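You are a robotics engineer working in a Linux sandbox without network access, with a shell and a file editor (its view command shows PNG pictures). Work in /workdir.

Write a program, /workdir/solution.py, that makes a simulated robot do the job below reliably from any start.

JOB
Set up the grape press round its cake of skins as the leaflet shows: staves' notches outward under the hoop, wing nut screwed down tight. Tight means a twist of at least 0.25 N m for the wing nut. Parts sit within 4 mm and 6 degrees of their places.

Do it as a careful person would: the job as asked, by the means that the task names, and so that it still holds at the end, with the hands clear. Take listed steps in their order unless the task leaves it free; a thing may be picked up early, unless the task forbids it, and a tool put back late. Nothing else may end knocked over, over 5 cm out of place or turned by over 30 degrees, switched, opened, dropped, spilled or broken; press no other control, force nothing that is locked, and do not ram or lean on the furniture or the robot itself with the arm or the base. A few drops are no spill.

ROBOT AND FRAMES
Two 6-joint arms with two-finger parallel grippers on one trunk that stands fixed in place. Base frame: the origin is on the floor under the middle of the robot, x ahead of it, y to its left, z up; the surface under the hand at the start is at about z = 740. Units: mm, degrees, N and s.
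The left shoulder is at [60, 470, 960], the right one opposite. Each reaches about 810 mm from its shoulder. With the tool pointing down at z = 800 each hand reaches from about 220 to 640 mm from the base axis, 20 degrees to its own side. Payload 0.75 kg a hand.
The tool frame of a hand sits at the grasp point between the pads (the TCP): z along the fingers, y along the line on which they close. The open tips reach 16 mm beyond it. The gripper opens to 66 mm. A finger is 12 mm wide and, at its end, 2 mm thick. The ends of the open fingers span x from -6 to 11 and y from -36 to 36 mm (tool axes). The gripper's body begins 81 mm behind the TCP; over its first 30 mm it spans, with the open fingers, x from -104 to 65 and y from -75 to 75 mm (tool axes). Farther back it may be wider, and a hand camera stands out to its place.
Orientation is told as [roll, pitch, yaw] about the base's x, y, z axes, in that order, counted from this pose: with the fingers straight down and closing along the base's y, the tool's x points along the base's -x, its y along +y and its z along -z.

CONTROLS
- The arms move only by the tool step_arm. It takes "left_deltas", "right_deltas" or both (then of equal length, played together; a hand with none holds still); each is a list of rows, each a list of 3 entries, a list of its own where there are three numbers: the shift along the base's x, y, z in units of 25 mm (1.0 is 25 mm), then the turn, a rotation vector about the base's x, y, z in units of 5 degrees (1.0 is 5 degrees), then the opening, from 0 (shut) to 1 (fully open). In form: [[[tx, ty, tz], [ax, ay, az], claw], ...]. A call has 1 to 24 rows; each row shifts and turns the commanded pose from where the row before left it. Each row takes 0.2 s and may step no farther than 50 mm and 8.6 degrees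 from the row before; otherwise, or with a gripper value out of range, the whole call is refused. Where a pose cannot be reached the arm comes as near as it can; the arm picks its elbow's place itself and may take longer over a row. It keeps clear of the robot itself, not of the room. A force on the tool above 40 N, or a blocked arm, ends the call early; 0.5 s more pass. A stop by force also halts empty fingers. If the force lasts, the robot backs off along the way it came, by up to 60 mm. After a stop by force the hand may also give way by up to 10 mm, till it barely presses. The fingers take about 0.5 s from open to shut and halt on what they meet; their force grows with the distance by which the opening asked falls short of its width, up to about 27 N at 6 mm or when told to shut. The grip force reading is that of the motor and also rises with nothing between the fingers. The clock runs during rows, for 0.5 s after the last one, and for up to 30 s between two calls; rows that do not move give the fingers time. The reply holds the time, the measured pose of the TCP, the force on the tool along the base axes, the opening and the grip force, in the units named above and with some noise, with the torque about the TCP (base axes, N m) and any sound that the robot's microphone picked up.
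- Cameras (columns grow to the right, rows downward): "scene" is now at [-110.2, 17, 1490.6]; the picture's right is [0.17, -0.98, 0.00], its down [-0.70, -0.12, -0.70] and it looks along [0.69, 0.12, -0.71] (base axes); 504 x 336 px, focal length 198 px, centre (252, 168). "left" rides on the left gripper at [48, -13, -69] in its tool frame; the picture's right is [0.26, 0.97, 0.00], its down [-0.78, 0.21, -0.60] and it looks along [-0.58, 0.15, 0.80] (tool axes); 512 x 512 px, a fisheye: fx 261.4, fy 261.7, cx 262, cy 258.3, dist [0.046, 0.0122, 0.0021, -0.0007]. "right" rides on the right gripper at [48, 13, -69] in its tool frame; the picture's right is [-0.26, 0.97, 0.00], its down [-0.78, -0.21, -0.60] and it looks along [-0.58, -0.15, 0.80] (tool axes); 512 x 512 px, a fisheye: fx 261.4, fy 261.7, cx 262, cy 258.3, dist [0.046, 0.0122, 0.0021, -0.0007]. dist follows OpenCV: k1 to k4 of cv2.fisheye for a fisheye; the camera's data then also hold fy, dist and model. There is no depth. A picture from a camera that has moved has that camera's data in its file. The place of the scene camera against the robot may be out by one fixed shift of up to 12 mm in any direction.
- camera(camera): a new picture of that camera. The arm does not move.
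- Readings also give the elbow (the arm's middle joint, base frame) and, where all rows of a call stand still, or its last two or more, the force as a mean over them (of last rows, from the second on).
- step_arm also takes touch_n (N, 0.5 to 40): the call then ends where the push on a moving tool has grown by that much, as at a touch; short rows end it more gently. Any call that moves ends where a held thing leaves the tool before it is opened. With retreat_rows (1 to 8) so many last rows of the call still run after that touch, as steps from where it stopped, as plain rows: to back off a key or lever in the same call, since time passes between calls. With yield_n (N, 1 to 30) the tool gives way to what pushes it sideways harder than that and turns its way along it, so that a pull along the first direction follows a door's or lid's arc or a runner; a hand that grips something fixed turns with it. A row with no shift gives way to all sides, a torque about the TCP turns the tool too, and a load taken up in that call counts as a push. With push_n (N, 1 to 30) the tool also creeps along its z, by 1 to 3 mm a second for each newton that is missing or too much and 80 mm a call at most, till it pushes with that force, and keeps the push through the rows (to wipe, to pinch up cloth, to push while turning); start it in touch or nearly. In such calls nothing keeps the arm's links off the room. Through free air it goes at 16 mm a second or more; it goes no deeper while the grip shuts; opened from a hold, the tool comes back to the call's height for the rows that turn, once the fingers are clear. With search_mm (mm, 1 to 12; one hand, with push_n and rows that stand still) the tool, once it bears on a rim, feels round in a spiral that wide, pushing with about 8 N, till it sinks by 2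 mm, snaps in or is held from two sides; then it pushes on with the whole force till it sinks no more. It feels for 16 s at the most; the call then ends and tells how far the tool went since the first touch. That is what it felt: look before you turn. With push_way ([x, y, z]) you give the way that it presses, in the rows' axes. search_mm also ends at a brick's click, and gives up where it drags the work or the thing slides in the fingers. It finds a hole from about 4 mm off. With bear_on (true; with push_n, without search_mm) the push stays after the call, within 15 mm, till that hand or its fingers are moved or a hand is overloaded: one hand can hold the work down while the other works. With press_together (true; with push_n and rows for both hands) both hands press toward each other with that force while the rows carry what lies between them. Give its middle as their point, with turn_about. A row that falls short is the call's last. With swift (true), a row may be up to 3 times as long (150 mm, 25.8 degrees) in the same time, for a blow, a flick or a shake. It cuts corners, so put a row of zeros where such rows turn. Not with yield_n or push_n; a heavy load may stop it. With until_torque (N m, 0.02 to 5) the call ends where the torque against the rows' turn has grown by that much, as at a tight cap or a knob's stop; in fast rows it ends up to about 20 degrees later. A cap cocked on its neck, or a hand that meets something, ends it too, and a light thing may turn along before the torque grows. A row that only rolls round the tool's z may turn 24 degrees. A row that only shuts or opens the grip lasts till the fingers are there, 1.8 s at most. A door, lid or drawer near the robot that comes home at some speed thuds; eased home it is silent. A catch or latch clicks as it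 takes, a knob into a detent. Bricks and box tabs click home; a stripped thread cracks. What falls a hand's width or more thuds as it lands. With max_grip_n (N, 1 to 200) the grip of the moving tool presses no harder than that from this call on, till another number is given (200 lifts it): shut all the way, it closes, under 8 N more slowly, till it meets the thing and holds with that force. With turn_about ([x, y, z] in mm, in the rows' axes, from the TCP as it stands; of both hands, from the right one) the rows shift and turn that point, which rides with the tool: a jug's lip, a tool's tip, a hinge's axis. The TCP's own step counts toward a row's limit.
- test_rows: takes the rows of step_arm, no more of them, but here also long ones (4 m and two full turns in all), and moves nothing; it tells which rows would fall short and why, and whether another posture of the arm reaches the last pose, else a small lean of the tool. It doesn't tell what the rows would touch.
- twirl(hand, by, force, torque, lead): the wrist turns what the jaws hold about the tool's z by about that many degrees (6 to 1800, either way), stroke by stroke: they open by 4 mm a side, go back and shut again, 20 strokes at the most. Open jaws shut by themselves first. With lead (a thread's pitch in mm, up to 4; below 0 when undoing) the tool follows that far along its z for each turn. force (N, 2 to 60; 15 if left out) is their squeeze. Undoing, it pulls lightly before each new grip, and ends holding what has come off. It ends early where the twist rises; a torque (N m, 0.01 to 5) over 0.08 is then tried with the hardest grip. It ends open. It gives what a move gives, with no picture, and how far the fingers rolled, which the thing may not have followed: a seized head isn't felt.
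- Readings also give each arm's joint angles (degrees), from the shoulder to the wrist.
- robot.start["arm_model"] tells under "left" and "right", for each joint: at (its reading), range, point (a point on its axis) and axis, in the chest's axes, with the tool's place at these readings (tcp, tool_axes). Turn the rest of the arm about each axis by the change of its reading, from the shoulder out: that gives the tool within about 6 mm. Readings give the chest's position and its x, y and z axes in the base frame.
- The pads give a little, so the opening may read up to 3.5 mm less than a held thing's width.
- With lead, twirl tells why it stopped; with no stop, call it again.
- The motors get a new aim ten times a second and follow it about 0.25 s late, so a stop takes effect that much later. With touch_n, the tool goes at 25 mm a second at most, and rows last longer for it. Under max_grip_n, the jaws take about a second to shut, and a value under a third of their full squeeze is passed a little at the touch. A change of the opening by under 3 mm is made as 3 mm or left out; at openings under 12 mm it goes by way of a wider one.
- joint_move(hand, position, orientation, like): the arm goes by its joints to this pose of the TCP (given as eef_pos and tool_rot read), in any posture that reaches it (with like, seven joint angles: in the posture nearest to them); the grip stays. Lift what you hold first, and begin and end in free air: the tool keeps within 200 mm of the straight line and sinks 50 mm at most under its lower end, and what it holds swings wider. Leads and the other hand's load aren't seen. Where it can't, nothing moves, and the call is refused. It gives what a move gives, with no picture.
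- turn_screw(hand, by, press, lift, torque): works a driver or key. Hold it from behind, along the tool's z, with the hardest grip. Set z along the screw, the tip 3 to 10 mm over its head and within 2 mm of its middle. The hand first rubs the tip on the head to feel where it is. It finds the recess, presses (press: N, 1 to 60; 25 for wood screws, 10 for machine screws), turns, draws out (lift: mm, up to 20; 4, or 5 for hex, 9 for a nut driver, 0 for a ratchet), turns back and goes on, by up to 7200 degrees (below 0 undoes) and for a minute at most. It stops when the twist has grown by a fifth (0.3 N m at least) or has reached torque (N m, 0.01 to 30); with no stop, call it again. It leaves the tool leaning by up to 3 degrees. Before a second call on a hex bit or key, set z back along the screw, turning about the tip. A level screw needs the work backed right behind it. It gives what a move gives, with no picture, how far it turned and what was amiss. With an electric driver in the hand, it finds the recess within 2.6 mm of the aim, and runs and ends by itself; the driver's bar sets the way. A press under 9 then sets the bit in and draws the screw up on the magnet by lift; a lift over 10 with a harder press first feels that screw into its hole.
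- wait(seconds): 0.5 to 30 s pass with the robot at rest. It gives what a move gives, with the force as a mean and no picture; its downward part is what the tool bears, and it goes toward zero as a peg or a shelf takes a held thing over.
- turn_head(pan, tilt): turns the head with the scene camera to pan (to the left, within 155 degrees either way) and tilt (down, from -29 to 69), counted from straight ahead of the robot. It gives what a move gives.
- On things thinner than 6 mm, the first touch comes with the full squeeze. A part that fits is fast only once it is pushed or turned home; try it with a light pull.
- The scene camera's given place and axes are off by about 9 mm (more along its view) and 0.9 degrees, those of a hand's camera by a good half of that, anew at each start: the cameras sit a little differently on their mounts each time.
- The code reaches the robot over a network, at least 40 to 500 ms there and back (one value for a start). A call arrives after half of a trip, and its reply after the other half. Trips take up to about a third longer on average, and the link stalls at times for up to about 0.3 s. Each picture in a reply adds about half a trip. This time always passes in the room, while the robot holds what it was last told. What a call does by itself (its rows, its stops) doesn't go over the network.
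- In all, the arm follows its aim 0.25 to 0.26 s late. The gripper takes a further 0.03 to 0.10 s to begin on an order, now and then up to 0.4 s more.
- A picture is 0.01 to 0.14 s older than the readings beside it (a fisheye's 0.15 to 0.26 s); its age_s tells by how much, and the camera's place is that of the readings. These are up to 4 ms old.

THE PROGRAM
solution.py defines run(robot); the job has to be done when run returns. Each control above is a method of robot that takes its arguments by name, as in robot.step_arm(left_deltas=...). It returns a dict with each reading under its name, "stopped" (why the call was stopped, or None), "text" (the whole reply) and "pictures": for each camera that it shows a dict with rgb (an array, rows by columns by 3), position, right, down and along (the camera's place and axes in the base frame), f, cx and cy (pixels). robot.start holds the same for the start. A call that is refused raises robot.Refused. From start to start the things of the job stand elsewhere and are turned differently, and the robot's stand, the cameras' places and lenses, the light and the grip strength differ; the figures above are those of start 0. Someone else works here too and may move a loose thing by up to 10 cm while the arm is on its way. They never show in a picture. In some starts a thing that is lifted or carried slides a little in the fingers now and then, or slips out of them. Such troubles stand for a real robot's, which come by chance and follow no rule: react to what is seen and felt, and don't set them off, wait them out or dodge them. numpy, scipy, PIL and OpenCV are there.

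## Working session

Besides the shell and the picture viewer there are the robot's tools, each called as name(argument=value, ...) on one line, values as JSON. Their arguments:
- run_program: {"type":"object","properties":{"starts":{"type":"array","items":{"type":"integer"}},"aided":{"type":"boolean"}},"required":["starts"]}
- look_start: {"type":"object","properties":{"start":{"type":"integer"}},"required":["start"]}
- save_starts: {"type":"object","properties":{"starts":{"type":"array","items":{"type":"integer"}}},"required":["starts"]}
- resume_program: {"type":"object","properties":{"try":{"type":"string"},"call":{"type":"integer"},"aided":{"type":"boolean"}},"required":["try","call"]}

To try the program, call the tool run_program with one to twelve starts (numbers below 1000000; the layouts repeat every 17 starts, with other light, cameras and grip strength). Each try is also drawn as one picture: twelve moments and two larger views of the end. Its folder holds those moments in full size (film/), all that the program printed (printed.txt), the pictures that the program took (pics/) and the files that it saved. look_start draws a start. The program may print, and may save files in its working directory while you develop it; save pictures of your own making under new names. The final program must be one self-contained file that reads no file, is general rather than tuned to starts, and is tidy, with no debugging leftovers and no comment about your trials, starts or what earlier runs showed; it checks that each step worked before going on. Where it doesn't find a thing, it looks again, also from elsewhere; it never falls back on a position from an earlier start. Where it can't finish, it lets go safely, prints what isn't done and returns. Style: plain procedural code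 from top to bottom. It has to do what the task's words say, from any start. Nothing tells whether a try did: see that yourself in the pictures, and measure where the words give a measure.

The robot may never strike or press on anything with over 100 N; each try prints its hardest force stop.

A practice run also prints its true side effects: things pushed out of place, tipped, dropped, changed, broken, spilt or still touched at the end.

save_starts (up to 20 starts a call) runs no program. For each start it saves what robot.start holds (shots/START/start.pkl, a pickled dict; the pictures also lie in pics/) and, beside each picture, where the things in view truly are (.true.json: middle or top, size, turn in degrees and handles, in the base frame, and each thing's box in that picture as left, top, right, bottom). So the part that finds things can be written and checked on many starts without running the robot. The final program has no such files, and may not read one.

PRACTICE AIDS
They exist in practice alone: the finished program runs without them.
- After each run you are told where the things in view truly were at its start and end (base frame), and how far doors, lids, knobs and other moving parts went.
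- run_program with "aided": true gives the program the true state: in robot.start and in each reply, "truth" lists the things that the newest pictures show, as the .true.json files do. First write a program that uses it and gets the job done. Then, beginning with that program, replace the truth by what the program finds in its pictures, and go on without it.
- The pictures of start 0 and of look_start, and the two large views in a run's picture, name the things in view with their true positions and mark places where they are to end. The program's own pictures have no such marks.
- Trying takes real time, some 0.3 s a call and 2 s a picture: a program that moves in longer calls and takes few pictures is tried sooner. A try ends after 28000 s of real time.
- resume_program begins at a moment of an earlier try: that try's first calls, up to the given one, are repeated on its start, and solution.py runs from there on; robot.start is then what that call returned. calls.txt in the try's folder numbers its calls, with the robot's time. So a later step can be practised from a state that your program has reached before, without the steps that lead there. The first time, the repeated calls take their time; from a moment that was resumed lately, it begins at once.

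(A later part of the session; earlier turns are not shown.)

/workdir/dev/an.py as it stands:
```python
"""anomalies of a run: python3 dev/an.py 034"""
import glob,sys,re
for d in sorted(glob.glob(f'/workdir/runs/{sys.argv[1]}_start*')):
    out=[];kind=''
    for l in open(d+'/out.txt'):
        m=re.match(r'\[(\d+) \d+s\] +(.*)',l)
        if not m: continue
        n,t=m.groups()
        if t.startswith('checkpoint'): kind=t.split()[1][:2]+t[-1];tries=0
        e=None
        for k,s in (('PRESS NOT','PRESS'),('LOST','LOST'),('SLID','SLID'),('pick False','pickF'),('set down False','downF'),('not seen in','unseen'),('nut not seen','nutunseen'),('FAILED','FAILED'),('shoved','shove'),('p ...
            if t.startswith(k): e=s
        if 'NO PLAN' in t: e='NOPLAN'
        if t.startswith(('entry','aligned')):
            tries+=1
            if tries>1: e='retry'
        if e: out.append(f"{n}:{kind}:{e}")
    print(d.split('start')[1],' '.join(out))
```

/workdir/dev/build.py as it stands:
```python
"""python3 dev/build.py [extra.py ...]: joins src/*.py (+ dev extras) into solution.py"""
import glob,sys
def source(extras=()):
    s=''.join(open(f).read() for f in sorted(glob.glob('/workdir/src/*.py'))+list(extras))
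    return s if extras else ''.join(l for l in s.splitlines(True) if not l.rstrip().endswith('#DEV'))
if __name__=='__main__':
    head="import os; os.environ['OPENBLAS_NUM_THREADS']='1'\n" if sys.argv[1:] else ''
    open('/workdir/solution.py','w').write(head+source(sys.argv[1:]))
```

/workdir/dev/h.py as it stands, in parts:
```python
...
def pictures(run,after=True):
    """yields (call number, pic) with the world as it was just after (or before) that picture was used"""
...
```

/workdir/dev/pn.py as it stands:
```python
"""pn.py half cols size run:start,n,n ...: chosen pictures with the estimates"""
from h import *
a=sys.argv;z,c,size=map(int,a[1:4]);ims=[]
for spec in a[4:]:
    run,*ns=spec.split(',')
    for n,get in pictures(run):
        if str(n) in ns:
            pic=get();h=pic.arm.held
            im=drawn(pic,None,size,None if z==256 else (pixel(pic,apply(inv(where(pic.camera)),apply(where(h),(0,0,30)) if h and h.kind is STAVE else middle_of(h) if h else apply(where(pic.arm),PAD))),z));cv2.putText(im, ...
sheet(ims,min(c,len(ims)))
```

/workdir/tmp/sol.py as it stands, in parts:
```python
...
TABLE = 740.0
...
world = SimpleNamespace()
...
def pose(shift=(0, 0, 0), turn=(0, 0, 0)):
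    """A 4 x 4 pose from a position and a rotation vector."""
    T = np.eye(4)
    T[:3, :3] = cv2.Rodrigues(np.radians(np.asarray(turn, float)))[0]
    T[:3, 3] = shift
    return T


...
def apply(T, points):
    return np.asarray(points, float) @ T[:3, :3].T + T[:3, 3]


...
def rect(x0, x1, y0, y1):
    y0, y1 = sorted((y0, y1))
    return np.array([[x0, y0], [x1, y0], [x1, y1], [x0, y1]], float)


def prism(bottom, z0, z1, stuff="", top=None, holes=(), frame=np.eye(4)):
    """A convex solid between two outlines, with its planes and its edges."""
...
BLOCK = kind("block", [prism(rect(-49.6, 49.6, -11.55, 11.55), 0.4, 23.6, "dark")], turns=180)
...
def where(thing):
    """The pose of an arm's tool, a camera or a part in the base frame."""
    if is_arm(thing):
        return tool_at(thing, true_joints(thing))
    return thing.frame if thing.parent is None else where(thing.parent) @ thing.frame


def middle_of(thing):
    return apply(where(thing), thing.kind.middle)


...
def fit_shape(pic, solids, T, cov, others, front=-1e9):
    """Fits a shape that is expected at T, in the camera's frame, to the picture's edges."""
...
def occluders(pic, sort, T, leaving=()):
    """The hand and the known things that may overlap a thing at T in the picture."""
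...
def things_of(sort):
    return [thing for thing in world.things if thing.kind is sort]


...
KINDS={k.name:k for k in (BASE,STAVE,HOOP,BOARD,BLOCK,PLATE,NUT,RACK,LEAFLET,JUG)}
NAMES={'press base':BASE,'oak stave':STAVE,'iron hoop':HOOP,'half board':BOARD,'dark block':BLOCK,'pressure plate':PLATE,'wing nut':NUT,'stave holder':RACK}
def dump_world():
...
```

```bash
cd /workdir/dev; python3 an.py 037; python3 ev.py 037:69 037:72 | grep -v 'nut \[486'; head -5 ../runs/037_start69/out.txt | cut -c1-200; cat ../runs/037_start69/printed.txt | tail -5 | cut -c1-300; ls ../runs/037_start69
```

```text
68 101:st1:retry 115:st1:retry 528:bl0:pickF 528:bl0:LOST 569:bl0:retry 577:bl0:retry 582:bl0:retry 587:bl0:unseen 590:bl0:unseen 625:bl1:unseen 654:bl1:shove
69 39::free 68:st0:PRESS 263:st5:downF 263:st5:LOST 333:st5:retry 345:st5:retry 355:st5:retry 399:st5:retry 409:st5:retry 421:st5:retry 424:st5:unseen 685:bl0:retry
71 501:bl0:retry 506:bl0:unseen 532:bl1:retry 548:bl1:retry 561:bl1:retry 573:bl1:retry 577:bl1:retry 590:bl1:retry 597:bl1:retry 639:bl1:retry 671:bl1:shove
72 210:st4:pickF 252:st4:retry 274:st4:retry 293:st4:retry 330:st4:retry 660:bl0:retry 699:bl1:retry 730:bl1:shove 756:bl1:shove 816:nu0:pickF 822:nu0:NOPLAN 825:nu0:NOPLAN 831:nu0:NOPLAN 837:nu0:NOPLAN 837:nu0:FAILED
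73 98:st2:pickF 253:st5:retry 266:st5:retry 269:st5:unseen 641:bl1:LOST 649:bl1:NOPLAN 652:bl1:NOPLAN 683:bl1:pickF 683:bl1:LOST 746:bl1:shove 768:bl1:shove
75 485:bl0:unseen
76 232:st5:retry 245:st5:retry 319:st7:retry 332:st7:retry 578:bl1:shove
77 52::shove 58::free 588:bl0:retry 625:bl1:retry 652:bl1:shove 679:bl1:shove 711:bl1:shove
78 150:st2:retry 162:st2:retry 286:st6:retry 299:st6:retry 302:st6:unseen 306:st6:unseen 309:st6:unseen 381:st6:retry 453:st7:retry 464:st7:retry 473:st7:retry 511:st7:retry 669:bo0:retry 674:bo0:retry 678:bo0:retry 685:bo0:retry 783:bl0:retry 798:bl0:retry 808:bl0:retry 892:bl1:shove
80 136:st2:pickF 324:st7:pickF 368:st7:downF 679:bl1:shove 694:pl0:pickF
82 537:bl1:shove
84 226:st5:unseen 552:bl1:shove 571:pl0:pickF
037:69
  65:base [451, -44, 840]>[486, -114, 840] t0 r181
  176:stave [316, 58, 796]>[316, 58, 791] t0 l55
  263:stave [627, 346, 835]>[627, 346, 791] t1 l125
  294:stave [321, -5, 794]>[315, -5, 791] t0 l54
037:72
  56:stave [320, 35, 795]>[320, 36, 791] t0 l52
  142:stave [322, 65, 795]>[321, 65, 791] t0 l51
  814:nut [619, 194, 757]>[678, 204, 757] t0 l73
[39 126s] free stave [617.5  -4.8 791. ]
[53 178s]   pick True 5.8 [ 0.6 -0.4 -0.4  0.2  0.4  0.4]
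[59 208s]   before release [ 0.1 -0.4 -0.8 -0.1  0.1  0.1] [-0.8 -0.5  1.1]
[62 212s]   set down True [ 320. -150.]
[62 212s] checkpoint stave0
The press is set up.
[959 2210s] base [ 486. -114.] -89.0 est[3.1 4.3] 61/0 61/0 60/0 62/0 61/0 61/0 60/0 61/0 hoop(-1.0,1.0,115,0,0) board(1.5,-27.0,120,1,0) block(24.0,1.6,148,0,0) board(1.5,30.0,120,0,0) block(-21.0,0.4,148,0,0) plate(-1.0,1.0,170,34,0) nut(0.0,0.0,197,36,0)
[959 2210s] real 2620 cpu 309

calls.txt
ck_block0.pkl
ck_block1.pkl
ck_board0.pkl
ck_board1.pkl
ck_hoop0.pkl
ck_nut0.pkl
ck_plate0.pkl
ck_stave0.pkl
ck_stave1.pkl
ck_stave2.pkl
ck_stave3.pkl
ck_stave4.pkl
ck_stave5.pkl
ck_stave6.pkl
ck_stave7.pkl
film
film.png
log.pkl
out.txt
pics
printed.txt
solution.py
```

```bash
cd /workdir; cat src/b_shapes.py src/k_nut.py
```

```text
# ------------------------------------------------------------------ shapes

ON_EDGE = spin(x=90)
SLOT_RADIUS, SLOT_FLOOR, SLOT_TOP = 61.2, 26.0, 41.3
CAKE_TOP, SPINDLE_TOP = 99.8, 201.0


def polygon(apothem, sides):
    a = (np.arange(sides) + 0.5) * 2 * np.pi / sides
    return apothem / np.cos(np.pi / sides) * np.c_[np.cos(a), np.sin(a)]


def circle(radius, sides=32):
    return polygon(radius * (1 + np.cos(np.pi / sides)) / 2, sides)


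def rect(x0, x1, y0, y1):
    y0, y1 = sorted((y0, y1))
    return np.array([[x0, y0], [x1, y0], [x1, y1], [x0, y1]], float)


def prism(bottom, z0, z1, stuff="", top=None, holes=(), frame=np.eye(4)):
    """A convex solid between two outlines, with its planes and its edges."""
    top = bottom if top is None else top
    low = apply(frame, np.c_[bottom, np.full(len(bottom), z0)])
    high = apply(frame, np.c_[top, np.full(len(top), z1)])
    low2, high2 = np.roll(low, -1, 0), np.roll(high, -1, 0)
    side = np.cross(low2 - low, high - low)
    side /= norm(side, axis=1)[:, None]
    up = np.tile(frame[:3, 2], (len(low), 1))
    normals = np.vstack([side, up[0], -up[0]])
    edges = [np.stack([low, low2, side, -up], 1), np.stack([high, high2, side, up], 1),
             np.stack([low, high, side, np.roll(side, 1, 0)], 1)]
    corners = np.vstack([low, high])
    middle = corners.mean(0)
    return SimpleNamespace(
        normals=normals, offsets=(normals * np.vstack([low, high[0], low[0]])).sum(1),
        edges=np.vstack(edges + [hole.edges for hole in holes]), stuff=stuff, holes=holes,
        corners=corners, middle=middle, radius=norm(corners - middle, axis=1).max())


def placed(solid, T):
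    """A copy of the solid, standing at the pose T."""
    normals, edges = solid.normals @ T[:3, :3].T, solid.edges @ T[:3, :3].T
    edges[:, :2] += T[:3, 3]
    return SimpleNamespace(
        normals=normals, offsets=solid.offsets + normals @ T[:3, 3], edges=edges,
        stuff=solid.stuff, holes=[placed(hole, T) for hole in solid.holes],
        middle=apply(T, solid.middle), radius=solid.radius)


def outside(solid, points):
    """How far the points lie outside the solid, its holes left aside."""
    return (points @ solid.normals.T - solid.offsets).max(-1)


def skin(solid, spacing):
    """Points spread over the surface of a solid."""
    low, high = np.split(solid.corners, 2)
    layers = np.linspace(0, 1, int(norm(high - low, axis=1).max() / spacing) + 2)
    rings = [low + share * (high - low) for share in layers]
    for cap in (low, high):
        middle = cap.mean(0)
        count = int(norm(cap - middle, axis=1).max() / spacing) + 1
        rings += [middle + share * (cap - middle) for share in np.arange(count) / count]
    points = np.vstack([np.linspace(a, b, int(norm(b - a) / spacing * 1.5) + 2)
                        for ring in rings for a, b in zip(ring, np.roll(ring, -1, 0))])
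    for hole in solid.holes:
        points = points[outside(hole, points) > 0.01]
    return points[np.unique(np.round(points / spacing), axis=0, return_index=True)[1]]


def kind(name, solids, rests=(np.eye(4),), turns=360, spacing=5.0):
    """A kind of thing. Rests are the ways it lies; turns is its period in yaw."""
    cloud = np.vstack([skin(solid, spacing) for solid in solids])
    middle = (cloud.min(0) + cloud.max(0)) / 2
    rests = [raised(R, -min(apply(R, s.corners)[:, 2].min() for s in solids)) for R in rests]
    return SimpleNamespace(
        name=name, solids=solids, stuff=solids[0].stuff, rests=rests, turns=turns, cloud=cloud,
        short=0, marks=cloud[::2], middle=middle, radius=norm(cloud - middle, axis=1).max(), grips=[])


def base_solids():
    basin = prism(circle(91.5, 48), SLOT_FLOOR, 39.5, top=circle(98.7, 48))
    slots = [prism(rect(55, 68, -19.2, 19.2), SLOT_FLOOR, SLOT_TOP, frame=spin(z=45 * k))
             for k in range(8)]
    return [prism(circle(95.8, 48), 14.6, 39.5, "red", top=circle(102.3, 48), holes=[basin]),
            prism(polygon(72.3, 8), SLOT_FLOOR, SLOT_TOP, "iron", holes=slots),
            prism(circle(50.6), SLOT_TOP, CAKE_TOP, "cake"),
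            prism(circle(7.5, 16), CAKE_TOP, 196.5, "steel"),
            prism(circle(7.5, 16), 196.5, SPINDLE_TOP, "steel", top=circle(6, 16))]


def stave_solids():
    neck = [[-6.09, 79], [1.09, 79], [1.09, 94], [-2.6, 102], [-6.09, 102]]
    return [prism(rect(-6.09, 6.09, -19, 19), 0, 79, "oak"),
            prism(neck, -19, 19, "oak", frame=ON_EDGE)]


def hoop_solids():
    ring = prism(polygon(67.4, 8), 0, 18, "iron", holes=[prism(polygon(62.6, 8), 0, 18)])
    return [ring] + [prism(rect(67.4, 90.5, -6.7, 6.7), 1, 17, "iron", frame=spin(z=a))
                     for a in (0, 180)]


def board_solids():
    arc = np.linspace(-1, 1, 17) * np.arccos(0.9 / 52.5)
    notch = prism(rect(0.9, 9.3, -9.3, 9.3), 0, 13)
    return [prism(52.5 * np.c_[np.cos(arc), np.sin(arc)], 0, 13, "pine", holes=[notch]),
            prism(rect(19, 33, -40, 40), 13, 35.5, "pine"),
            prism(rect(19, 33, 35.7, 40), 35.5, 41, "pine"),
            prism(rect(19, 33, -35.7, -40), 35.5, 41, "pine")]


def plate_solids():
    bore = [prism(circle(8.2, 16), 0, 20)]
    return [prism(circle(34), 0, 6, "red", holes=bore),
            prism(circle(17, 24), 6, 20, "red", holes=bore)]


def nut_solids():
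    boss = prism(circle(16.1, 24), 0, 19.5, "brass", holes=[prism(circle(8, 16), 0, 19.5)])
    wing = [[14, 2], [30, 12], [30, 34], [20, 34], [14, 18.6]]
    return [boss] + [prism(wing, -4.1, 4.1, "brass", frame=spin(z=a) @ ON_EDGE) for a in (0, 180)]


def fingertips(width):
    """The front wedges of both fingers, in the tool frame."""
    w = width / 2
    return [prism(rect(-16.7, 16.4, s * (w + 3.9), s * (w + 19.1)), -25, 16.7, "finger",
                  top=rect(-1.9, 7.9, s * (w - 0.2), s * (w + 1.5))) for s in (1, -1)]


def finger_roots(width):
    w = width / 2
    return [solid for s in (1, -1) for solid in (
        prism(rect(-28, 30, s * (w + 5), s * (w + 25)), -46, -25, "root",
              top=rect(-17.5, 21, s * (w + 3.5), s * (w + 20))),
        prism(rect(-28, 30, s * (w + 5), s * (w + 25)), -80, -46, "root"))]


HAND_BODY = [prism(rect(-27, 30, -75, 75), -102, -78), prism(rect(-104, -25, -24, 24), -135, -81),
             prism(rect(28, 65, -25, 25), -90, -63), prism(rect(-32, 32, -32, 32), -235, -100)]

BASE = kind("press base", base_solids(), turns=45, spacing=6)
BASE.rests, BASE.marks = [np.eye(4)], BASE.cloud[norm(BASE.cloud[:, :2], axis=1) > 80]
STAVE = kind("stave", stave_solids(),
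             [np.eye(4), spin(y=-90), spin(y=90), spin(x=90), spin(x=-90)])
HOOP = kind("hoop", hoop_solids(), turns=180)
BOARD = kind("half board", board_solids())
BLOCK = kind("block", [prism(rect(-49.6, 49.6, -11.55, 11.55), 0.4, 23.6, "dark")], turns=180)
BLOCK.rests = [np.eye(4)]
PLATE = kind("pressure plate", plate_solids(), turns=15)
NUT = kind("wing nut", nut_solids(), turns=180, spacing=4)
RACK_SLOTS = [pose((x, y, 5)) for x in (-78, -26, 26, 78) for y in (-37.5, 37.5)]
RACK_HOLES = [prism(rect(-6.5, 6.5, -19.5, 19.5), 0, 13, frame=slot) for slot in RACK_SLOTS]
RACK = kind("rack", [prism(rect(-105, 105, -70, 70), 0, 18, "rack", holes=RACK_HOLES)],
            turns=180, spacing=9)
LEAFLET = kind("leaflet", [prism(rect(0, 2, -211, 211), 0, 305, "paper", frame=spin(y=29))],
               spacing=10)
JUG = kind("jug", [prism(circle(47), 0, 183, "blue")], turns=15, spacing=10)
PLATFORM = kind("platform", [prism(rect(-200, 162, -700, 700), 700, 835)], spacing=200)
BUILT = kind("built press", [prism(circle(70, 16), 40, 128), prism(circle(55, 16), 128, 165),
                             prism(rect(-7, 7, -91, 91), 106, 124)], spacing=20)
ORDER = [STAVE, HOOP, BOARD, BLOCK, PLATE, NUT]
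STOCK = [(LEAFLET, 1), (RACK, 1), (JUG, 1), (HOOP, 1), (PLATE, 1), (NUT, 1),
         (BOARD, 2), (STAVE, 8), (BLOCK, 2)]


# ------------------------------------------------------------------ screwing the nut down

# The spindle is too far off for an upright tool, so the open jaws work as a leaning fork.
FORK, PITCH, FULL_ROLL, WING_LEAD, TIGHT = 44.0, 2.0, 150.0, 22.0, 0.46


def fork_axis(arm, nut, lean):
    """A leaning tool frame in the middle of the nut."""
    middle = apply(where(world.base), (0, 0, nut.frame[2, 3] + 17))
    return pointing(middle, heading(middle - arm.shoulder), lean)


def fork(axis, roll, back=0.0):
    """The open jaws astride the nut, rolled about the axis and drawn back along it."""
    return axis @ pose((0, 0, -16 - back), (0, 0, roll))


def fork_stance(nut):
    """The arm that reaches the nut with the least lean, and that lean."""
    for lean in range(0, 46, 2):
        for arm in world.arms:
            axis = fork_axis(arm, nut, lean)
            if max(strain(arm, fork(axis, 0, back)) for back in (0, HOVER)) < 1.0:
                return arm, lean
    return None, None


def entry_roll(axis, nut):
    """The roll that puts the jaws midway between the wings, with a long stroke ahead."""
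    return wrap(heading(np.cross(UP, axis[:3, :3].T @ where(nut)[:3, 1])) + 65, 180) - 65


def wrist_roll(arm):
    return true_joints(arm)[5] * arm.signs[5]


def roll_wrist(arm, to, pace, **options):
    """Rolls the wrist alone, by so many degrees a row."""
    start = true_joints(arm)
    count = int(abs(to - wrist_roll(arm)) / pace) + 2
    steps = np.linspace(start, np.r_[start[:5], to * arm.signs[5]], count)[1:]
    return follow(arm, steps, free=False, **options)


def twist_of(arm):
    """The torque with which the hand turns something clockwise."""
    return -np.dot(world.reply[arm.side + "_ft_torque"], where(arm)[:3, 2])


def thread_left(nut):
    return nut.frame[2, 3] - PLATE_SEAT[2, 3] - 20


def see_nut(arm, nut):
    """Measures how high the nut stands and where its wings point."""
    pic = take_picture(arm)
    if not find_press(pic):
        return False
    doubt = doubt_of(nut, [0.3, 0.3, 1.5, 0.3, 0.3, 15])
    turns = [spin(z=yaw) for yaw in range(0, 180, 30)]
    nut.frame = nut.frame @ best_variant(pic, nut, turns, doubt)[1]
    return track(pic, nut, [doubt] * 2)


def stroke(arm, nut, axis):
    """Gives the nut up to half a turn, draws the fork back, and tells the twist reached."""
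    entry, twist = entry_roll(axis, nut), 0.0
    settle(arm, fork(axis, entry, 6), 1.5, (0, 0, 16))
    glide(arm, fork(axis, entry), 3)
    if norm((where(arm) - fork(axis, entry))[:3, 3]) < 3.5:
        if roll_wrist(arm, FULL_ROLL, 8 if thread_left(nut) > 2.5 else 3, until_torque=0.2):
            for _ in range(10):
                twist = twist_of(arm)
                say('    twist',round(twist,2),round(wrist_roll(arm),1),force(arm))#DEV
                if twist >= TIGHT or wrist_roll(arm) > FULL_ROLL + 12:
                    break
                send(arm, row_to(arm, arm.command @ spin(z=2)) + row_to(arm, arm.command) * 2)
        turn = max(wrist_roll(arm) + WING_LEAD - entry - 90, 0)
        nut.frame = pose((0, 0, -turn * PITCH / 360), (0, 0, -turn)) @ nut.frame
        loosen(nut, [0, 0, 0.3, 0, 0, 8])
        roll_wrist(arm, max(wrist_roll(arm) - 55, entry), 8)
    glide(arm, where(arm) @ pose((0, 0, -HOVER)))
    return twist


def screw_down(nut):
    """Turns the nut by its wings, stroke by stroke, until it is tight on the plate."""
    arm, lean = fork_stance(nut)
    if arm is None or not clear_the_way(arm):
        return False
    set_opening(arm, FORK)
    twist = 0.0
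    for _ in range(28):
        axis = fork_axis(arm, nut, lean)
        if not (travel(arm, fork(axis, entry_roll(axis, nut), HOVER)) and see_nut(arm, nut)):
            say('  nut not seen')#DEV
            look_at_thing(nut)
            set_opening(arm, FORK)
        elif twist >= TIGHT and thread_left(nut) < 1.8:
            say('  tight',arm.side,lean,round(thread_left(nut),1))#DEV
            return True
        else:
            twist = stroke(arm, nut, fork_axis(arm, nut, lean))
    return False
```

```bash
cd /workdir/dev; cat ../src/f_clear.py | sed -n 1,151p; cat hv.py; python3 pn.py 256 2 512 037:72,816,822,825,831
```

```text
# ------------------------------------------------------------------ keeping clear

FAR, AMPLE, OVERHEAD = 30.0, 12.0, 135.0
FINGER_POINTS = np.vstack([skin(fingertips(0)[0], 5)] + [skin(s, 10) for s in finger_roots(0)[:2]])
BODY_POINTS = np.vstack([skin(solid, 16) for solid in HAND_BODY])
BODY_CORNERS = np.vstack([solid.corners for solid in HAND_BODY])


def hand_points(opening):
    finger = FINGER_POINTS + [0, opening / 2, 0]
    return np.vstack([finger, finger * [1, -1, 1], BODY_POINTS])


def scene_without(*left_out):
    """The kinds and poses of the things that are not in a hand."""
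    return [(thing.kind, where(thing)) for thing in world.things
            if not is_arm(thing.parent) and not any(thing is other for other in left_out)]


def distance_to(sort, points):
    """How far points lie outside a thing. The hoop's and the basin's hollows count as room."""
    distance = np.full(len(points), FAR)
    for solid in sort.solids:
        apart = outside(solid, points)
        if sort in (HOOP, BASE) and solid is sort.solids[0]:
            inside = solid.holes[0].offsets - points @ solid.holes[0].normals.T
            floor = inside[:, -1] if sort is BASE else FAR
            apart = np.maximum(apart, np.minimum(inside[:, :-2].min(1), floor))
        distance = np.minimum(distance, apart)
    return distance


def clearances(points, tools, scene, floor=0.0):
    """How far points of the tool keep from the table and from each thing, at each pose.

    Points far behind the fingertips need more room. The table counts as lower by the floor.
    """
    swept = points @ tools[:, :3, :3].transpose(0, 2, 1) + tools[:, None, :3, 3]
    worth = 1 / np.clip(1 + (10 - points[:, 2]) / 50, 1, 2.5)
    low, high = swept.min(1), swept.max(1)
    above = ((swept[..., 2] - TABLE) * worth).min(1)
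    rooms = np.full((len(scene) + 2, len(tools)), AMPLE)
    rooms[-1] = np.minimum(above + floor * (above > 0.5), AMPLE)
    for room, (sort, T) in zip(rooms, scene + [(PLATFORM, np.eye(4))]):
        cloud = apply(T, sort.cloud)
        a, b = cloud.min(0) - FAR, cloud.max(0) + FAR
        rows = np.flatnonzero(((high > a) & (low < b)).all(1) & (above > -5))
        i, j = np.nonzero(((swept[rows] > a) & (swept[rows] < b)).all(2))
        apart = distance_to(sort, apply(inv(T), swept[rows[i], j]))
        np.minimum.at(room, rows[i], apart * worth[j])
    return rooms


def clearance(points, tools, scene, floor=0.0):
    return clearances(points, tools, scene, floor).min(0)


def height_of(points, tools):
    """How high over the table the lowest of these points is at each pose."""
    return (tools[:, 2, :3] @ points.T).min(1) + tools[:, 2, 3] - TABLE


def forearm_clear(arm, tools):
    """Whether the forearm keeps off the spindle at these tool poses."""
    swivel, lift = np.moveaxis(np.radians(joints_for(arm, tools) * arm.signs)[..., :2], -1, 0)
    lift = lift + np.arctan2(UPPER_ARM[0], UPPER_ARM[2])
    elbow = norm(UPPER_ARM) * np.stack(
        [np.sin(lift) * np.cos(swivel), np.sin(lift) * np.sin(swivel), np.cos(lift)], -1)
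    along = wrist_of(arm, tools) - elbow
    top = apply(where(world.base), (0, 0, SPINDLE_TOP)) - arm.shoulder - elbow
    share = np.clip((top * along).sum(-1, keepdims=True) / FOREARM ** 2, 0, 1)
    return norm(top - share * along, axis=-1) > 55


def strain(arm, tools):
    """A cost that grows toward the limits of the arm and is endless beyond them."""
    q = joints_for(arm, tools) - arm.offsets
    spare = np.minimum(q - JOINT_LOW, JOINT_HIGH - q)
    reach = norm(wrist_of(arm, tools), axis=-1)
    corners = BODY_CORNERS @ tools[..., :3, :3].swapaxes(-1, -2) + tools[..., None, :3, 3]
    room = outside(PLATFORM.solids[0], corners).min(-1)
    cost = (2 * np.square(np.maximum(1 - spare / 25, 0)).sum(-1)
            + np.maximum(reach / 60 - 8.7, 0) ** 2 + np.maximum(4 - room / 10, 0) ** 2)
    possible = (spare.min(-1) > 3) & (reach < REACH - 5) & forearm_clear(arm, tools)
    return np.where(possible, cost, np.inf)


def carried_points(arm):
    """Points of the hand and of its load; for an iron load, also where it may sag to."""
    points = [hand_points(arm.width)]
    if arm.held is not None:
        for sag in (0, 15) if arm.held.kind in (HOOP, PLATE) else (0,):
            points.append(apply(inv(where(arm)) @ raised(where(arm.held), -sag), arm.held.kind.marks))
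    return np.vstack(points)


def joint_steps(corners, pace=4.0):
    """Joint angles from corner to corner, slower at both ends."""
    corners = np.array(corners)
    run = np.r_[0, np.cumsum(np.abs(np.diff(corners, axis=0) * [2, 2, 1.5, 1, 1, 0.6]).max(1))]
    share = np.linspace(0, 1, int(run[-1] / pace / 1.3) + 3)[1:]
    share -= 0.6 * np.sin(2 * np.pi * share) / (2 * np.pi)
    return np.transpose([np.interp(share * run[-1], run, column) for column in corners.T])


def detour(arm, T):
    """Joint angles for some pose above T and nearer to the shoulder."""
    while True:
        inward = (arm.shoulder - T[:3, 3]) * [1, 1, 0] * world.dice.uniform(0, 0.55) ** 2
        shift = inward + world.dice.normal(0, 25, 3) + world.dice.uniform(30, 190) * UP
        via = moved(T, shift) @ pose(turn=world.dice.normal(0, 8, 3))
        if reachable(arm, via) or world.dice.random() < 0.02:
            return np.clip(joints_for(arm, via), JOINT_LOW + arm.offsets, JOINT_HIGH + arm.offsets)


def route(arm, goal):
    """The shortest of many ways that keeps well clear of everything, and if it can, above it."""
    here, start, end = where(arm), true_joints(arm), joints_for(arm, goal)
    points, scene = carried_points(arm), scene_without()
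    ways = [[start, end]]
    for _ in range(30):
        first, last = detour(arm, here), detour(arm, goal)
        ways += [[start, first, end], [start, last, end], [start, first, last, end]]
    ends = np.array([here, goal])
    given, heights = clearances(points, ends, scene), height_of(points, ends)
    given = np.minimum(given, np.maximum(given.min(0), 3))[:, None]
    best, least = None, np.inf
    for steps in sorted(map(joint_steps, ways), key=len):
        tools = np.array([tool_at(arm, q) for q in steps])
        away = tools[:, None, :3, 3] - ends[:, :3, 3]
        high = np.minimum((heights - 15 + norm(away[..., :2], axis=2)).min(1), OVERHEAD)
        fault = max((high - height_of(points, tools)).max(), 0) / 25
        if fault < least and forearm_clear(arm, tools).all():
            needed = np.minimum((given - 1 + norm(away, axis=2) / 10).min(2), AMPLE)
            lack = max((needed - clearances(points, tools, scene)).max(), 0)
            if lack < 3 and fault + lack < least:
                best, least = steps, fault + lack
    return best


def travel(arm, goal):
    """Takes the arm to a pose by a clear way, and tells whether it got there."""
    steps = route(arm, goal)
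    return steps is not None and not follow(arm, steps)


def park(arm):
    spot = pointing((250, np.sign(arm.shoulder[1]) * 440, 1090), 0)
    return norm((where(arm) - spot)[:3, 3]) < 40 or travel(arm, spot)
"""hv.py run lo hi: held estimate against truth, in the base's axes relative to the press"""
from h import *
for n,get in pictures(sys.argv[1]):
    if int(sys.argv[2])<=n<=int(sys.argv[3]):
        pic=get();t=pic.arm.held
        if t is None: continue
        c=min([x for x in world.robot.truth if NAMES.get(x['name']) is t.kind],key=lambda x:norm(middle_of(t)-x['centre']),default=None)
        b=[x for x in world.robot.truth if x['name']=='press base']
        if c is None: print(n,'-');continue
        T=where(t);G=sway_in_view(t,pic.camera);sd=np.sqrt(np.diag(G@world.cov@G.T))
        print(n,'est-true',middle_of(t)-c['centre'],'base',where(world.base)[:2,3]-b[0]['centre'][:2] if b else '','tilt',c['tilt'],np.degrees(np.arccos(T[2,2])).round(1),'yaw',wrap(heading(T[:3,0])-c['yaw'],t.kind.turns).round(1),'grip',gap(t.frame@pic.arm.grip.tool)[[0,2,3]],'sd',sd)
```

View /workdir/tmp/a.png

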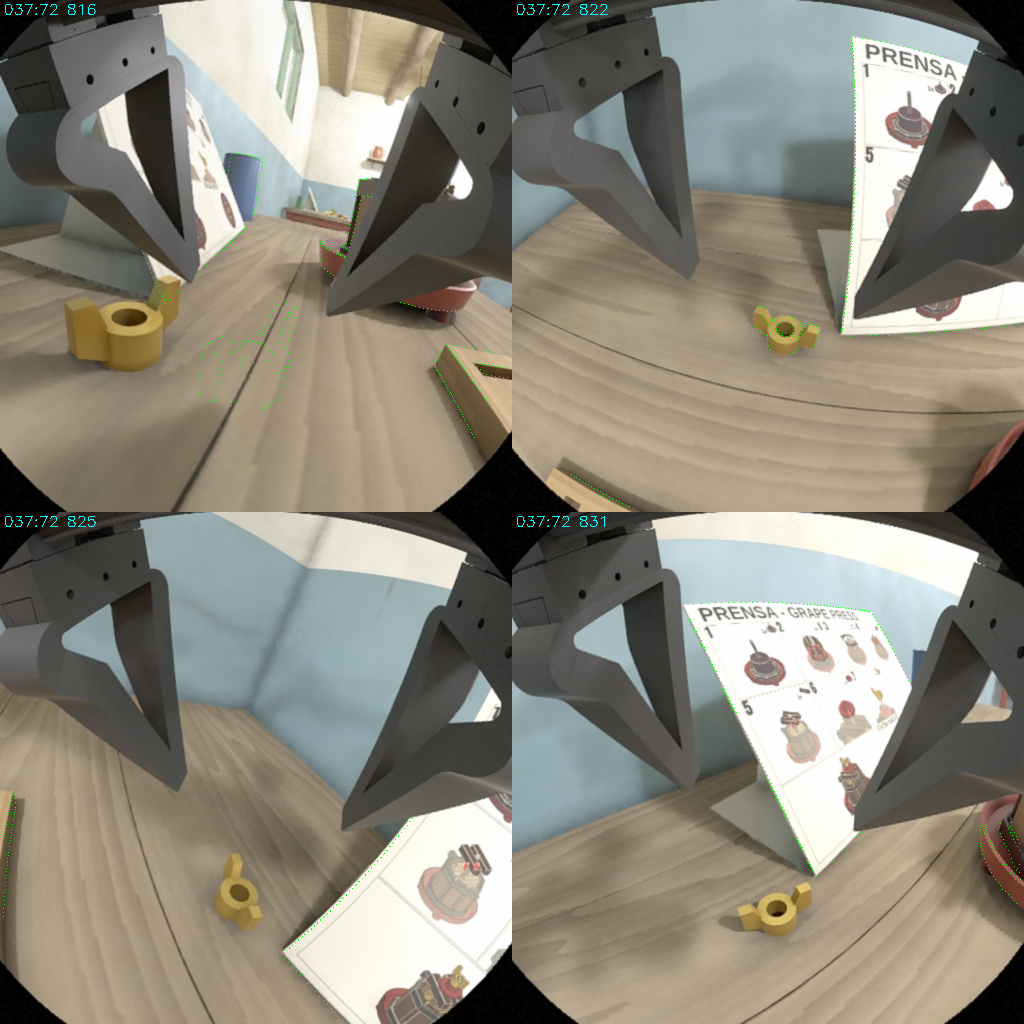

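```bash
cd /workdir/dev; python3 hv.py 037:77 560 593; python3 hv.py 037:73 636 725; sed -n '/checkpoint block0/,/checkpoint plate0/p' ../runs/037_start71/out.txt | cut -c1-150
```

```text
567 est-true [0.1 1.1 5.6] base [-4.1  1.5] tilt 0 6.5 yaw -1.5 grip [ 0.1 -2.4  2.4] sd [0.2 0.3 0.4 0.3 0.4 0.3]
569 est-true [-1.5  0.5  6.3] base [-3.8  1.5] tilt 7 0.4 yaw -2.6 grip [ 0.3 -3.3  2.5] sd [0.2 0.3 0.3 0.2 0.3 0.3]
575 est-true [-1.3  0.9  7.2] base [-3.7  1.7] tilt 7 0.2 yaw -2.1 grip [ 0.2 -3.2  2.3] sd [0.2 0.2 0.3 0.2 0.3 0.3]
581 est-true [-1.4  1.4  6.8] base [-3.6  1.7] tilt 7 0.2 yaw -1.9 grip [ 0.3 -3.2  2.2] sd [0.2 0.2 0.3 0.2 0.3 0.3]
583 est-true [-1.6  0.6  5.7] base [-3.4  1.9] tilt 1 5.5 yaw -2.0 grip [ 1.3 -3.4  2.2] sd [0.2 0.2 0.3 0.2 0.3 0.2]
588 est-true [-1.5  1.   6.1] base [-3.4  1.9] tilt 6 0.3 yaw -1.2 grip [ 1.4 -3.5  2. ] sd [0.2 0.2 0.3 0.2 0.3 0.2]
640 est-true [3.6 0.8 7.4] base [2.5 5.4] tilt 1 8.8 yaw -2.0 grip [ 0.8 -3.   1.3] sd [0.2 0.3 0.5 0.3 0.5 0.3]
706 est-true [3.7 0.8 8. ] base [2.6 5.1] tilt 180 6.9 yaw -0.6 grip [ 0.3 -1.3  0.5] sd [0.2 0.3 0.4 0.3 0.5 0.3]
709 est-true [2.4 1.4 8.8] base [1.9 4.6] tilt 173 1.8 yaw -1.4 grip [ 0.6 -2.4  0.8] sd [0.2 0.3 0.5 0.3 0.5 0.3]
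715 est-true [2.3 0.8 7.8] base [1.8 4.4] tilt 173 1.6 yaw -1.4 grip [ 1.  -2.8  0.9] sd [0.2 0.2 0.3 0.3 0.4 0.3]
718 est-true [1.9 1.  7.5] base [1.7 4.2] tilt 172 0.1 yaw -1.0 grip [ 1.2 -2.8  1.1] sd [0.2 0.2 0.3 0.3 0.3 0.2]
720 est-true [2.2 0.8 7.4] base [1.7 4.2] tilt 172 0.1 yaw -1.7 grip [ 1.2 -2.8  1.4] sd [0.2 0.2 0.3 0.3 0.4 0.2]
[453 994s] checkpoint block0
[453 994s] block right 24 lean 30.0 turn 0 cost 4.3  [ 345.6 -490.9  752.2]
[471 1024s]   pick True 22.9 [ 0.2  0.3  0.8 -0.2 -0.6 -0.1]
[480 1039s]   aligned [-0.2  0.4 11.2 -0.  -0.1  0.1] [-3.3 -3.3  0.2] [-1.1  0.3  0.9 -0.1  0.3  0. ]
[482 1043s]   lower -1 [-1.5  1.3  3. ] [-3.2  1.3  1.6  0.3  2.1 -0.2] [ 0.  -0.9  5.6]
[501 1066s]   aligned [-0.9 -0.  12.4 -0.   0.2 -0.1] [ 8.2  6.2 -0.5] [-1.1  0.4  3.7  0.3 -1.4  0.3]
[503 1069s]   lower -1 [ 0.1 -0.2  0.5] [-0.   0.1  0.4  0.2  0.2  0. ] [-0.4 -0.2  4.3]
[506 1075s]   seated? [ 1.9  0.   3.1  0.1 -1.9  0.3] ('true-base', array([ 21.,   0., 148.]), -88.0, 0, 'est', array([ 21.6,  -1.7, 150.4]))
[506 1075s]   not seen in seat
[509 1080s]   seated? [-1.  -0.3  0.   0.1  0.9 -0.3] ('true-base', array([ 21.,   0., 148.]), -88.0, 0, 'est', array([ 21.2,   1.2, 147.3]))
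[509 1080s] checkpoint block1
[509 1080s] block right 24 lean 10.0 turn 0 cost 4.5  [ 538.7 -463.   752. ]
[523 1104s]   pick True 22.9 [0.2 0.4 0.1 0.5 0.1 0.4]
[528 1115s]   aligned [-0.7  0.2 10.9  0.1 -1.  -0.6] [-4.9 -6.  -0.5] [ 0.4  0.4 -0.2  0.6  0.2  0.5]
[530 1119s]   lower -1 [-1.2  0.2  3.8] [-1.1  0.3  3.5  0.6  0.5  0.3] [6.5 7.  1. ]
[532 1121s]   aligned [-0.3 -0.2 11.9  0.1  0.1  0.2] [-6.1 -5.5 -2. ] [ 0.3  0.5 -0.2  0.8  0.2  0.5]
[534 1125s]   lower -1 [-0.8  0.4  3.5] [-0.8  0.2  3.3  0.5  0.4  0.4] [0.2 2.4 8.4]
[548 1142s]   aligned [-0.1 -0.7 11.9 -0.1 -0.1  0. ] [-7.1 -5.5 -1.6] [ 0.4  0.5 -0.4  0.9  0.3  0.5]
[550 1145s]   lower -1 [-1.6  1.4  3.3] [-1.7  1.2  3.4  0.3  0.4  0.3] [1.  0.5 8.8]
[561 1158s]   aligned [-0.   0.2 12.   0.1  0.1  0.1] [-4.4 -4.9 -2.1] [ 0.4  0.5 -0.4  1.   0.4  0.4]
[563 1162s]   lower -1 [-0.7  1.3  3.1] [-0.8  1.2  3.2  0.3  0.3 -0.1] [ 0.6  1.7 10. ]
[573 1175s]   aligned [ 0.1 -0.1 12.3 -0.1  0.1 -0.2] [ 7.7  7.1 -0.4] [ 0.3  0.5 -0.3  0.9  0.4  0.3]
[575 1178s]   lower -1 [-0.7  0.3  3.2] [-0.9  0.3  3.2  0.1  0.3  0. ] [-1.1 -0.9  8. ]
[577 1181s]   aligned [ 0.3 -0.4 10.9 -0.2 -0.1 -0.2] [ 0.7  0.5 -3.1] [ 0.3  0.5 -0.2  0.8  0.4  0.3]
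[579 1185s]   lower -1 [-0.2  0.6  3.4] [-0.5  0.4  3.1  0.4  0.3 -0. ] [ 2.1  3.1 12.9]
[590 1198s]   aligned [-0.7 -0.1 12.1  0.2  0.1  0.1] [ 8.3  7.5 -0.3] [ 0.3  0.5 -0.3  0.9  0.5  0.3]
[592 1202s]   lower -1 [-1.1  0.9  3.6] [-1.3  0.6  3.3  0.5  0.5 -0. ] [ 0.2  0.5 10.6]
[597 1208s]   aligned [-0.4 -0.3 10.9  0.2  0.2  0.1] [ 4.6  5.1 -1.2] [ 0.3  0.5 -0.3  0.8  0.6  0.2]
[599 1212s]   lower -1 [-0.1  0.3  3.3] [-0.3  0.1  3.1  0.3  0.4  0. ] [-1.  -1.2  8.2]
[612 1238s]   before release [-1.  -1.6  0.7  0.   0.2  0.3] [-1.3 -0.7  6.1]
[615 1243s]   set down True [ 485. -270.]
[615 1243s] block right 24 lean 40.0 turn 0 cost 4.1  [ 485.7 -270.1  752. ]
[628 1260s]   pick True 22.9 [-0.4  0.3  0.1  0.7  0.4  0.6]
[639 1281s]   aligned [-0.2  0.2 13.   0.2 -0.  -0.3] [ 6.   5.2 -1.2] [-0.6  0.4  0.8  0.7  0.4  0.6]
[641 1285s]   lower -1 [-1.4  1.5  2. ] [-0.7  1.5  2.1  0.5  0.3 -0.1] [-1.4 -1.1  4.9]
[644 1290s]   seated? [-1.3  1.2  2.5 -0.2 -1.4 -0. ] ('true-base', array([-20.,   2., 148.]), 91.0, 0, 'est', array([-20.3,   0.9, 149.8]))
[656 1326s]   blocks [-1.8 -0.7  2.4] [-2.6  0.7  0.2] block(-20.0,2.3,148,0,0) block(22.0,1.6,148,2,0)
[671 1357s]   shoved left 2.4 5.5 2.2 1.8 [-3.5  3.6  0.3]
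[681 1382s]   blocks [-1.7 -0.7  2.4] [0.5 0.5 0.8] block(-20.0,-0.7,148,1,0) block(22.0,1.6,148,2,0)
[681 1382s] checkpoint plate0
```

```bash
cd /workdir/dev; python3 pn.py 150 3 440 037:77,564,567,581 037:73,640 037:71,530,644
```

```text
(no output)
```

View /workdir/tmp/a.png

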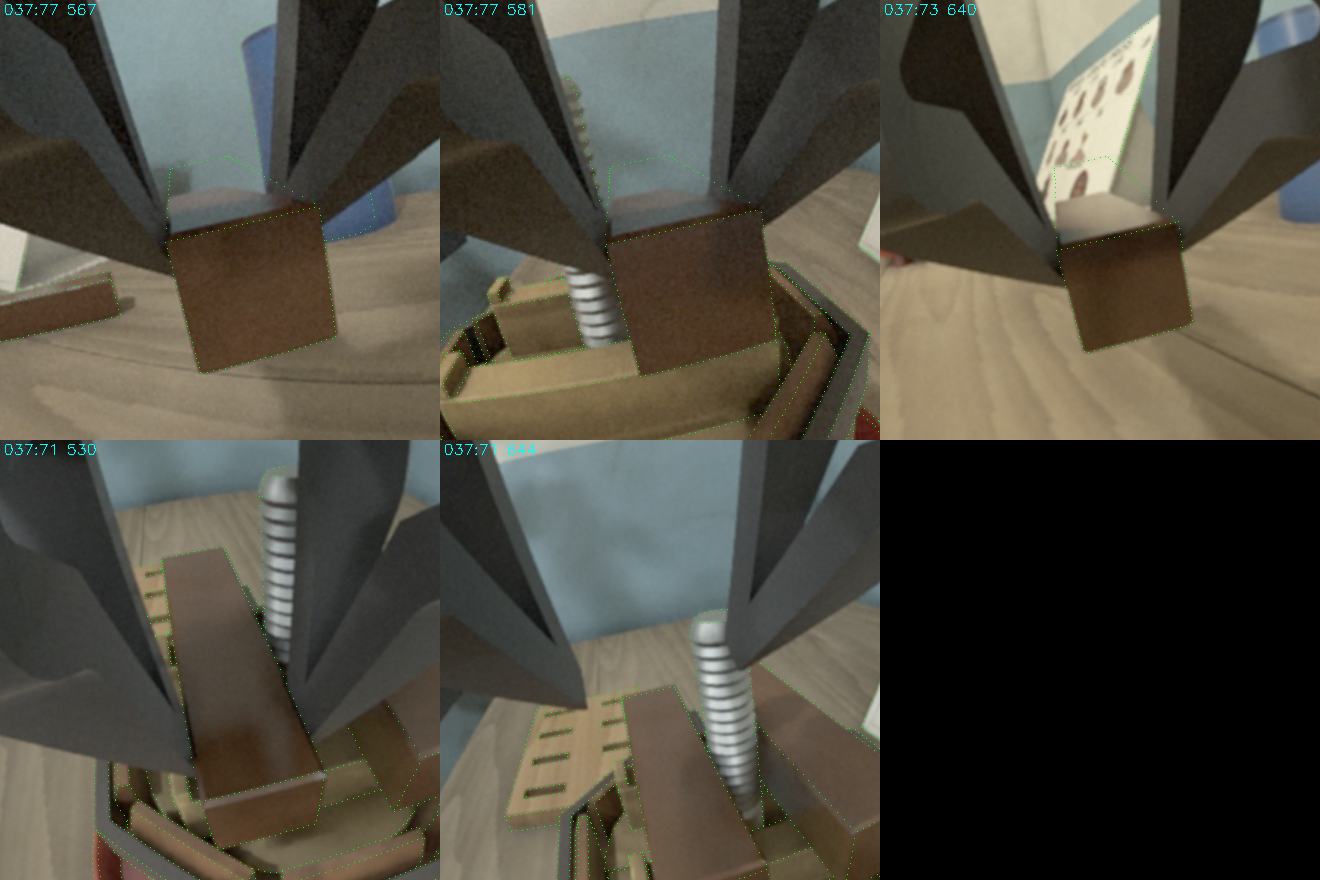

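```bash
cd /workdir/dev; cat > blk.py <<'EOF'
from h import *
import re
def model(w,c,L):
    h=w/2
    if c==0: return [prism(rect(-L/2,L/2,-h,h),12-h,12+h,"dark")]
    sec=np.array([[-h+c,-h],[h-c,-h],[h,-h+c],[h,h-c],[h-c,h],[-h+c,h],[-h,h-c],[-h,-h+c]])
    return [prism(sec,-L/2,L/2,"dark",frame=pose((0,0,12),(0,90,0)))]
M={'now':BLOCK.solids,'23.6':model(23.6,0,99.6),'24':model(24,0,100),'24c.7':model(24,.7,99.6),'24c1.2':model(24,1.2,99.6)}
res={k:[] for k in M}
for s in (68,69,71,73,76,77,78,80,82,84):
    txt=open(f'/workdir/runs/037_start{s}/out.txt').read();txt=txt[txt.index('checkpoint block0'):txt.index('checkpoint nut0')]
    near={int(m) for m in re.findall(r'\[(\d+) \d+s\]   seated\?.*148',txt)};far={int(m) for m in re.findall(r'\[(\d+) \d+s\]   blocks',txt)[:2]}
    for n,get in pictures(f'037:{s}'):
        if n not in near|far: continue
        pic=get();tb=[t for t in world.robot.truth if t['name']=='press base']
        for b in things_of(BLOCK):
            if not(hasattr(b,'seat') and norm((where(b)-where(world.base)@b.seat)[:3,3])<10): continue
            c=min([x for x in world.robot.truth if x['name']=='dark block'],key=lambda x:norm(middle_of(b)-x['centre']))
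            if not tb or abs(c['centre'][2]-888)>.6: continue
            for k,solids in M.items():
                T=where(b);f=fit_shape(pic,solids,inv(where(pic.camera))@T,np.diag(np.square([2,2,3,1,1,1.5])),occluders(pic,BLOCK,T,[b]))
                if f is None: res[k].append([np.nan]*5);continue
                E=where(pic.camera)@f.view;d=apply(E,(0,0,12))-where(world.base)[:3,3]-(np.array(c['centre'])-[*tb[0]['centre'][:2],TABLE])
                ax=T[:3,0]*np.sign(T[:3,0]@(T[:3,3]-where(pic.camera)[:3,3]))
                res[k].append([n in near,d@ax,d[2],f.merit,f.edges])
for k,r in res.items():
    r=np.array(r)
    for near in (1,0):
        q=r[r[:,0]==near];print(k,'near' if near else 'far ',len(q),'along %.1f±%.1f z %.1f±%.1f merit %.0f edges %.2f'%(q[:,1].mean(),q[:,1].std(),q[:,2].mean(),q[:,2].std(),q[:,3].mean(),q[:,4].mean()))
EOF
python3 blk.py
```

```text
now near 35 along -0.8±1.3 z 0.8±1.4 merit 73 edges 0.71
now far  40 along -0.4±1.0 z 0.6±2.5 merit 70 edges 0.74
23.6 near 35 along 0.3±1.2 z -0.6±1.1 merit 73 edges 0.71
23.6 far  40 along 0.1±0.8 z -0.7±1.9 merit 69 edges 0.74
24 near 35 along 1.2±1.2 z -1.7±1.2 merit 74 edges 0.71
24 far  40 along 0.3±1.2 z -1.6±2.1 merit 66 edges 0.73
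24c.7 near 35 along 0.4±1.0 z -0.6±1.2 merit 86 edges 0.64
24c.7 far  40 along -0.1±1.0 z -0.5±2.2 merit 99 edges 0.70
24c1.2 near 35 along -0.2±1.0 z 0.3±1.1 merit 75 edges 0.61
24c1.2 far  40 along -0.4±1.0 z 0.3±2.3 merit 83 edges 0.66
```

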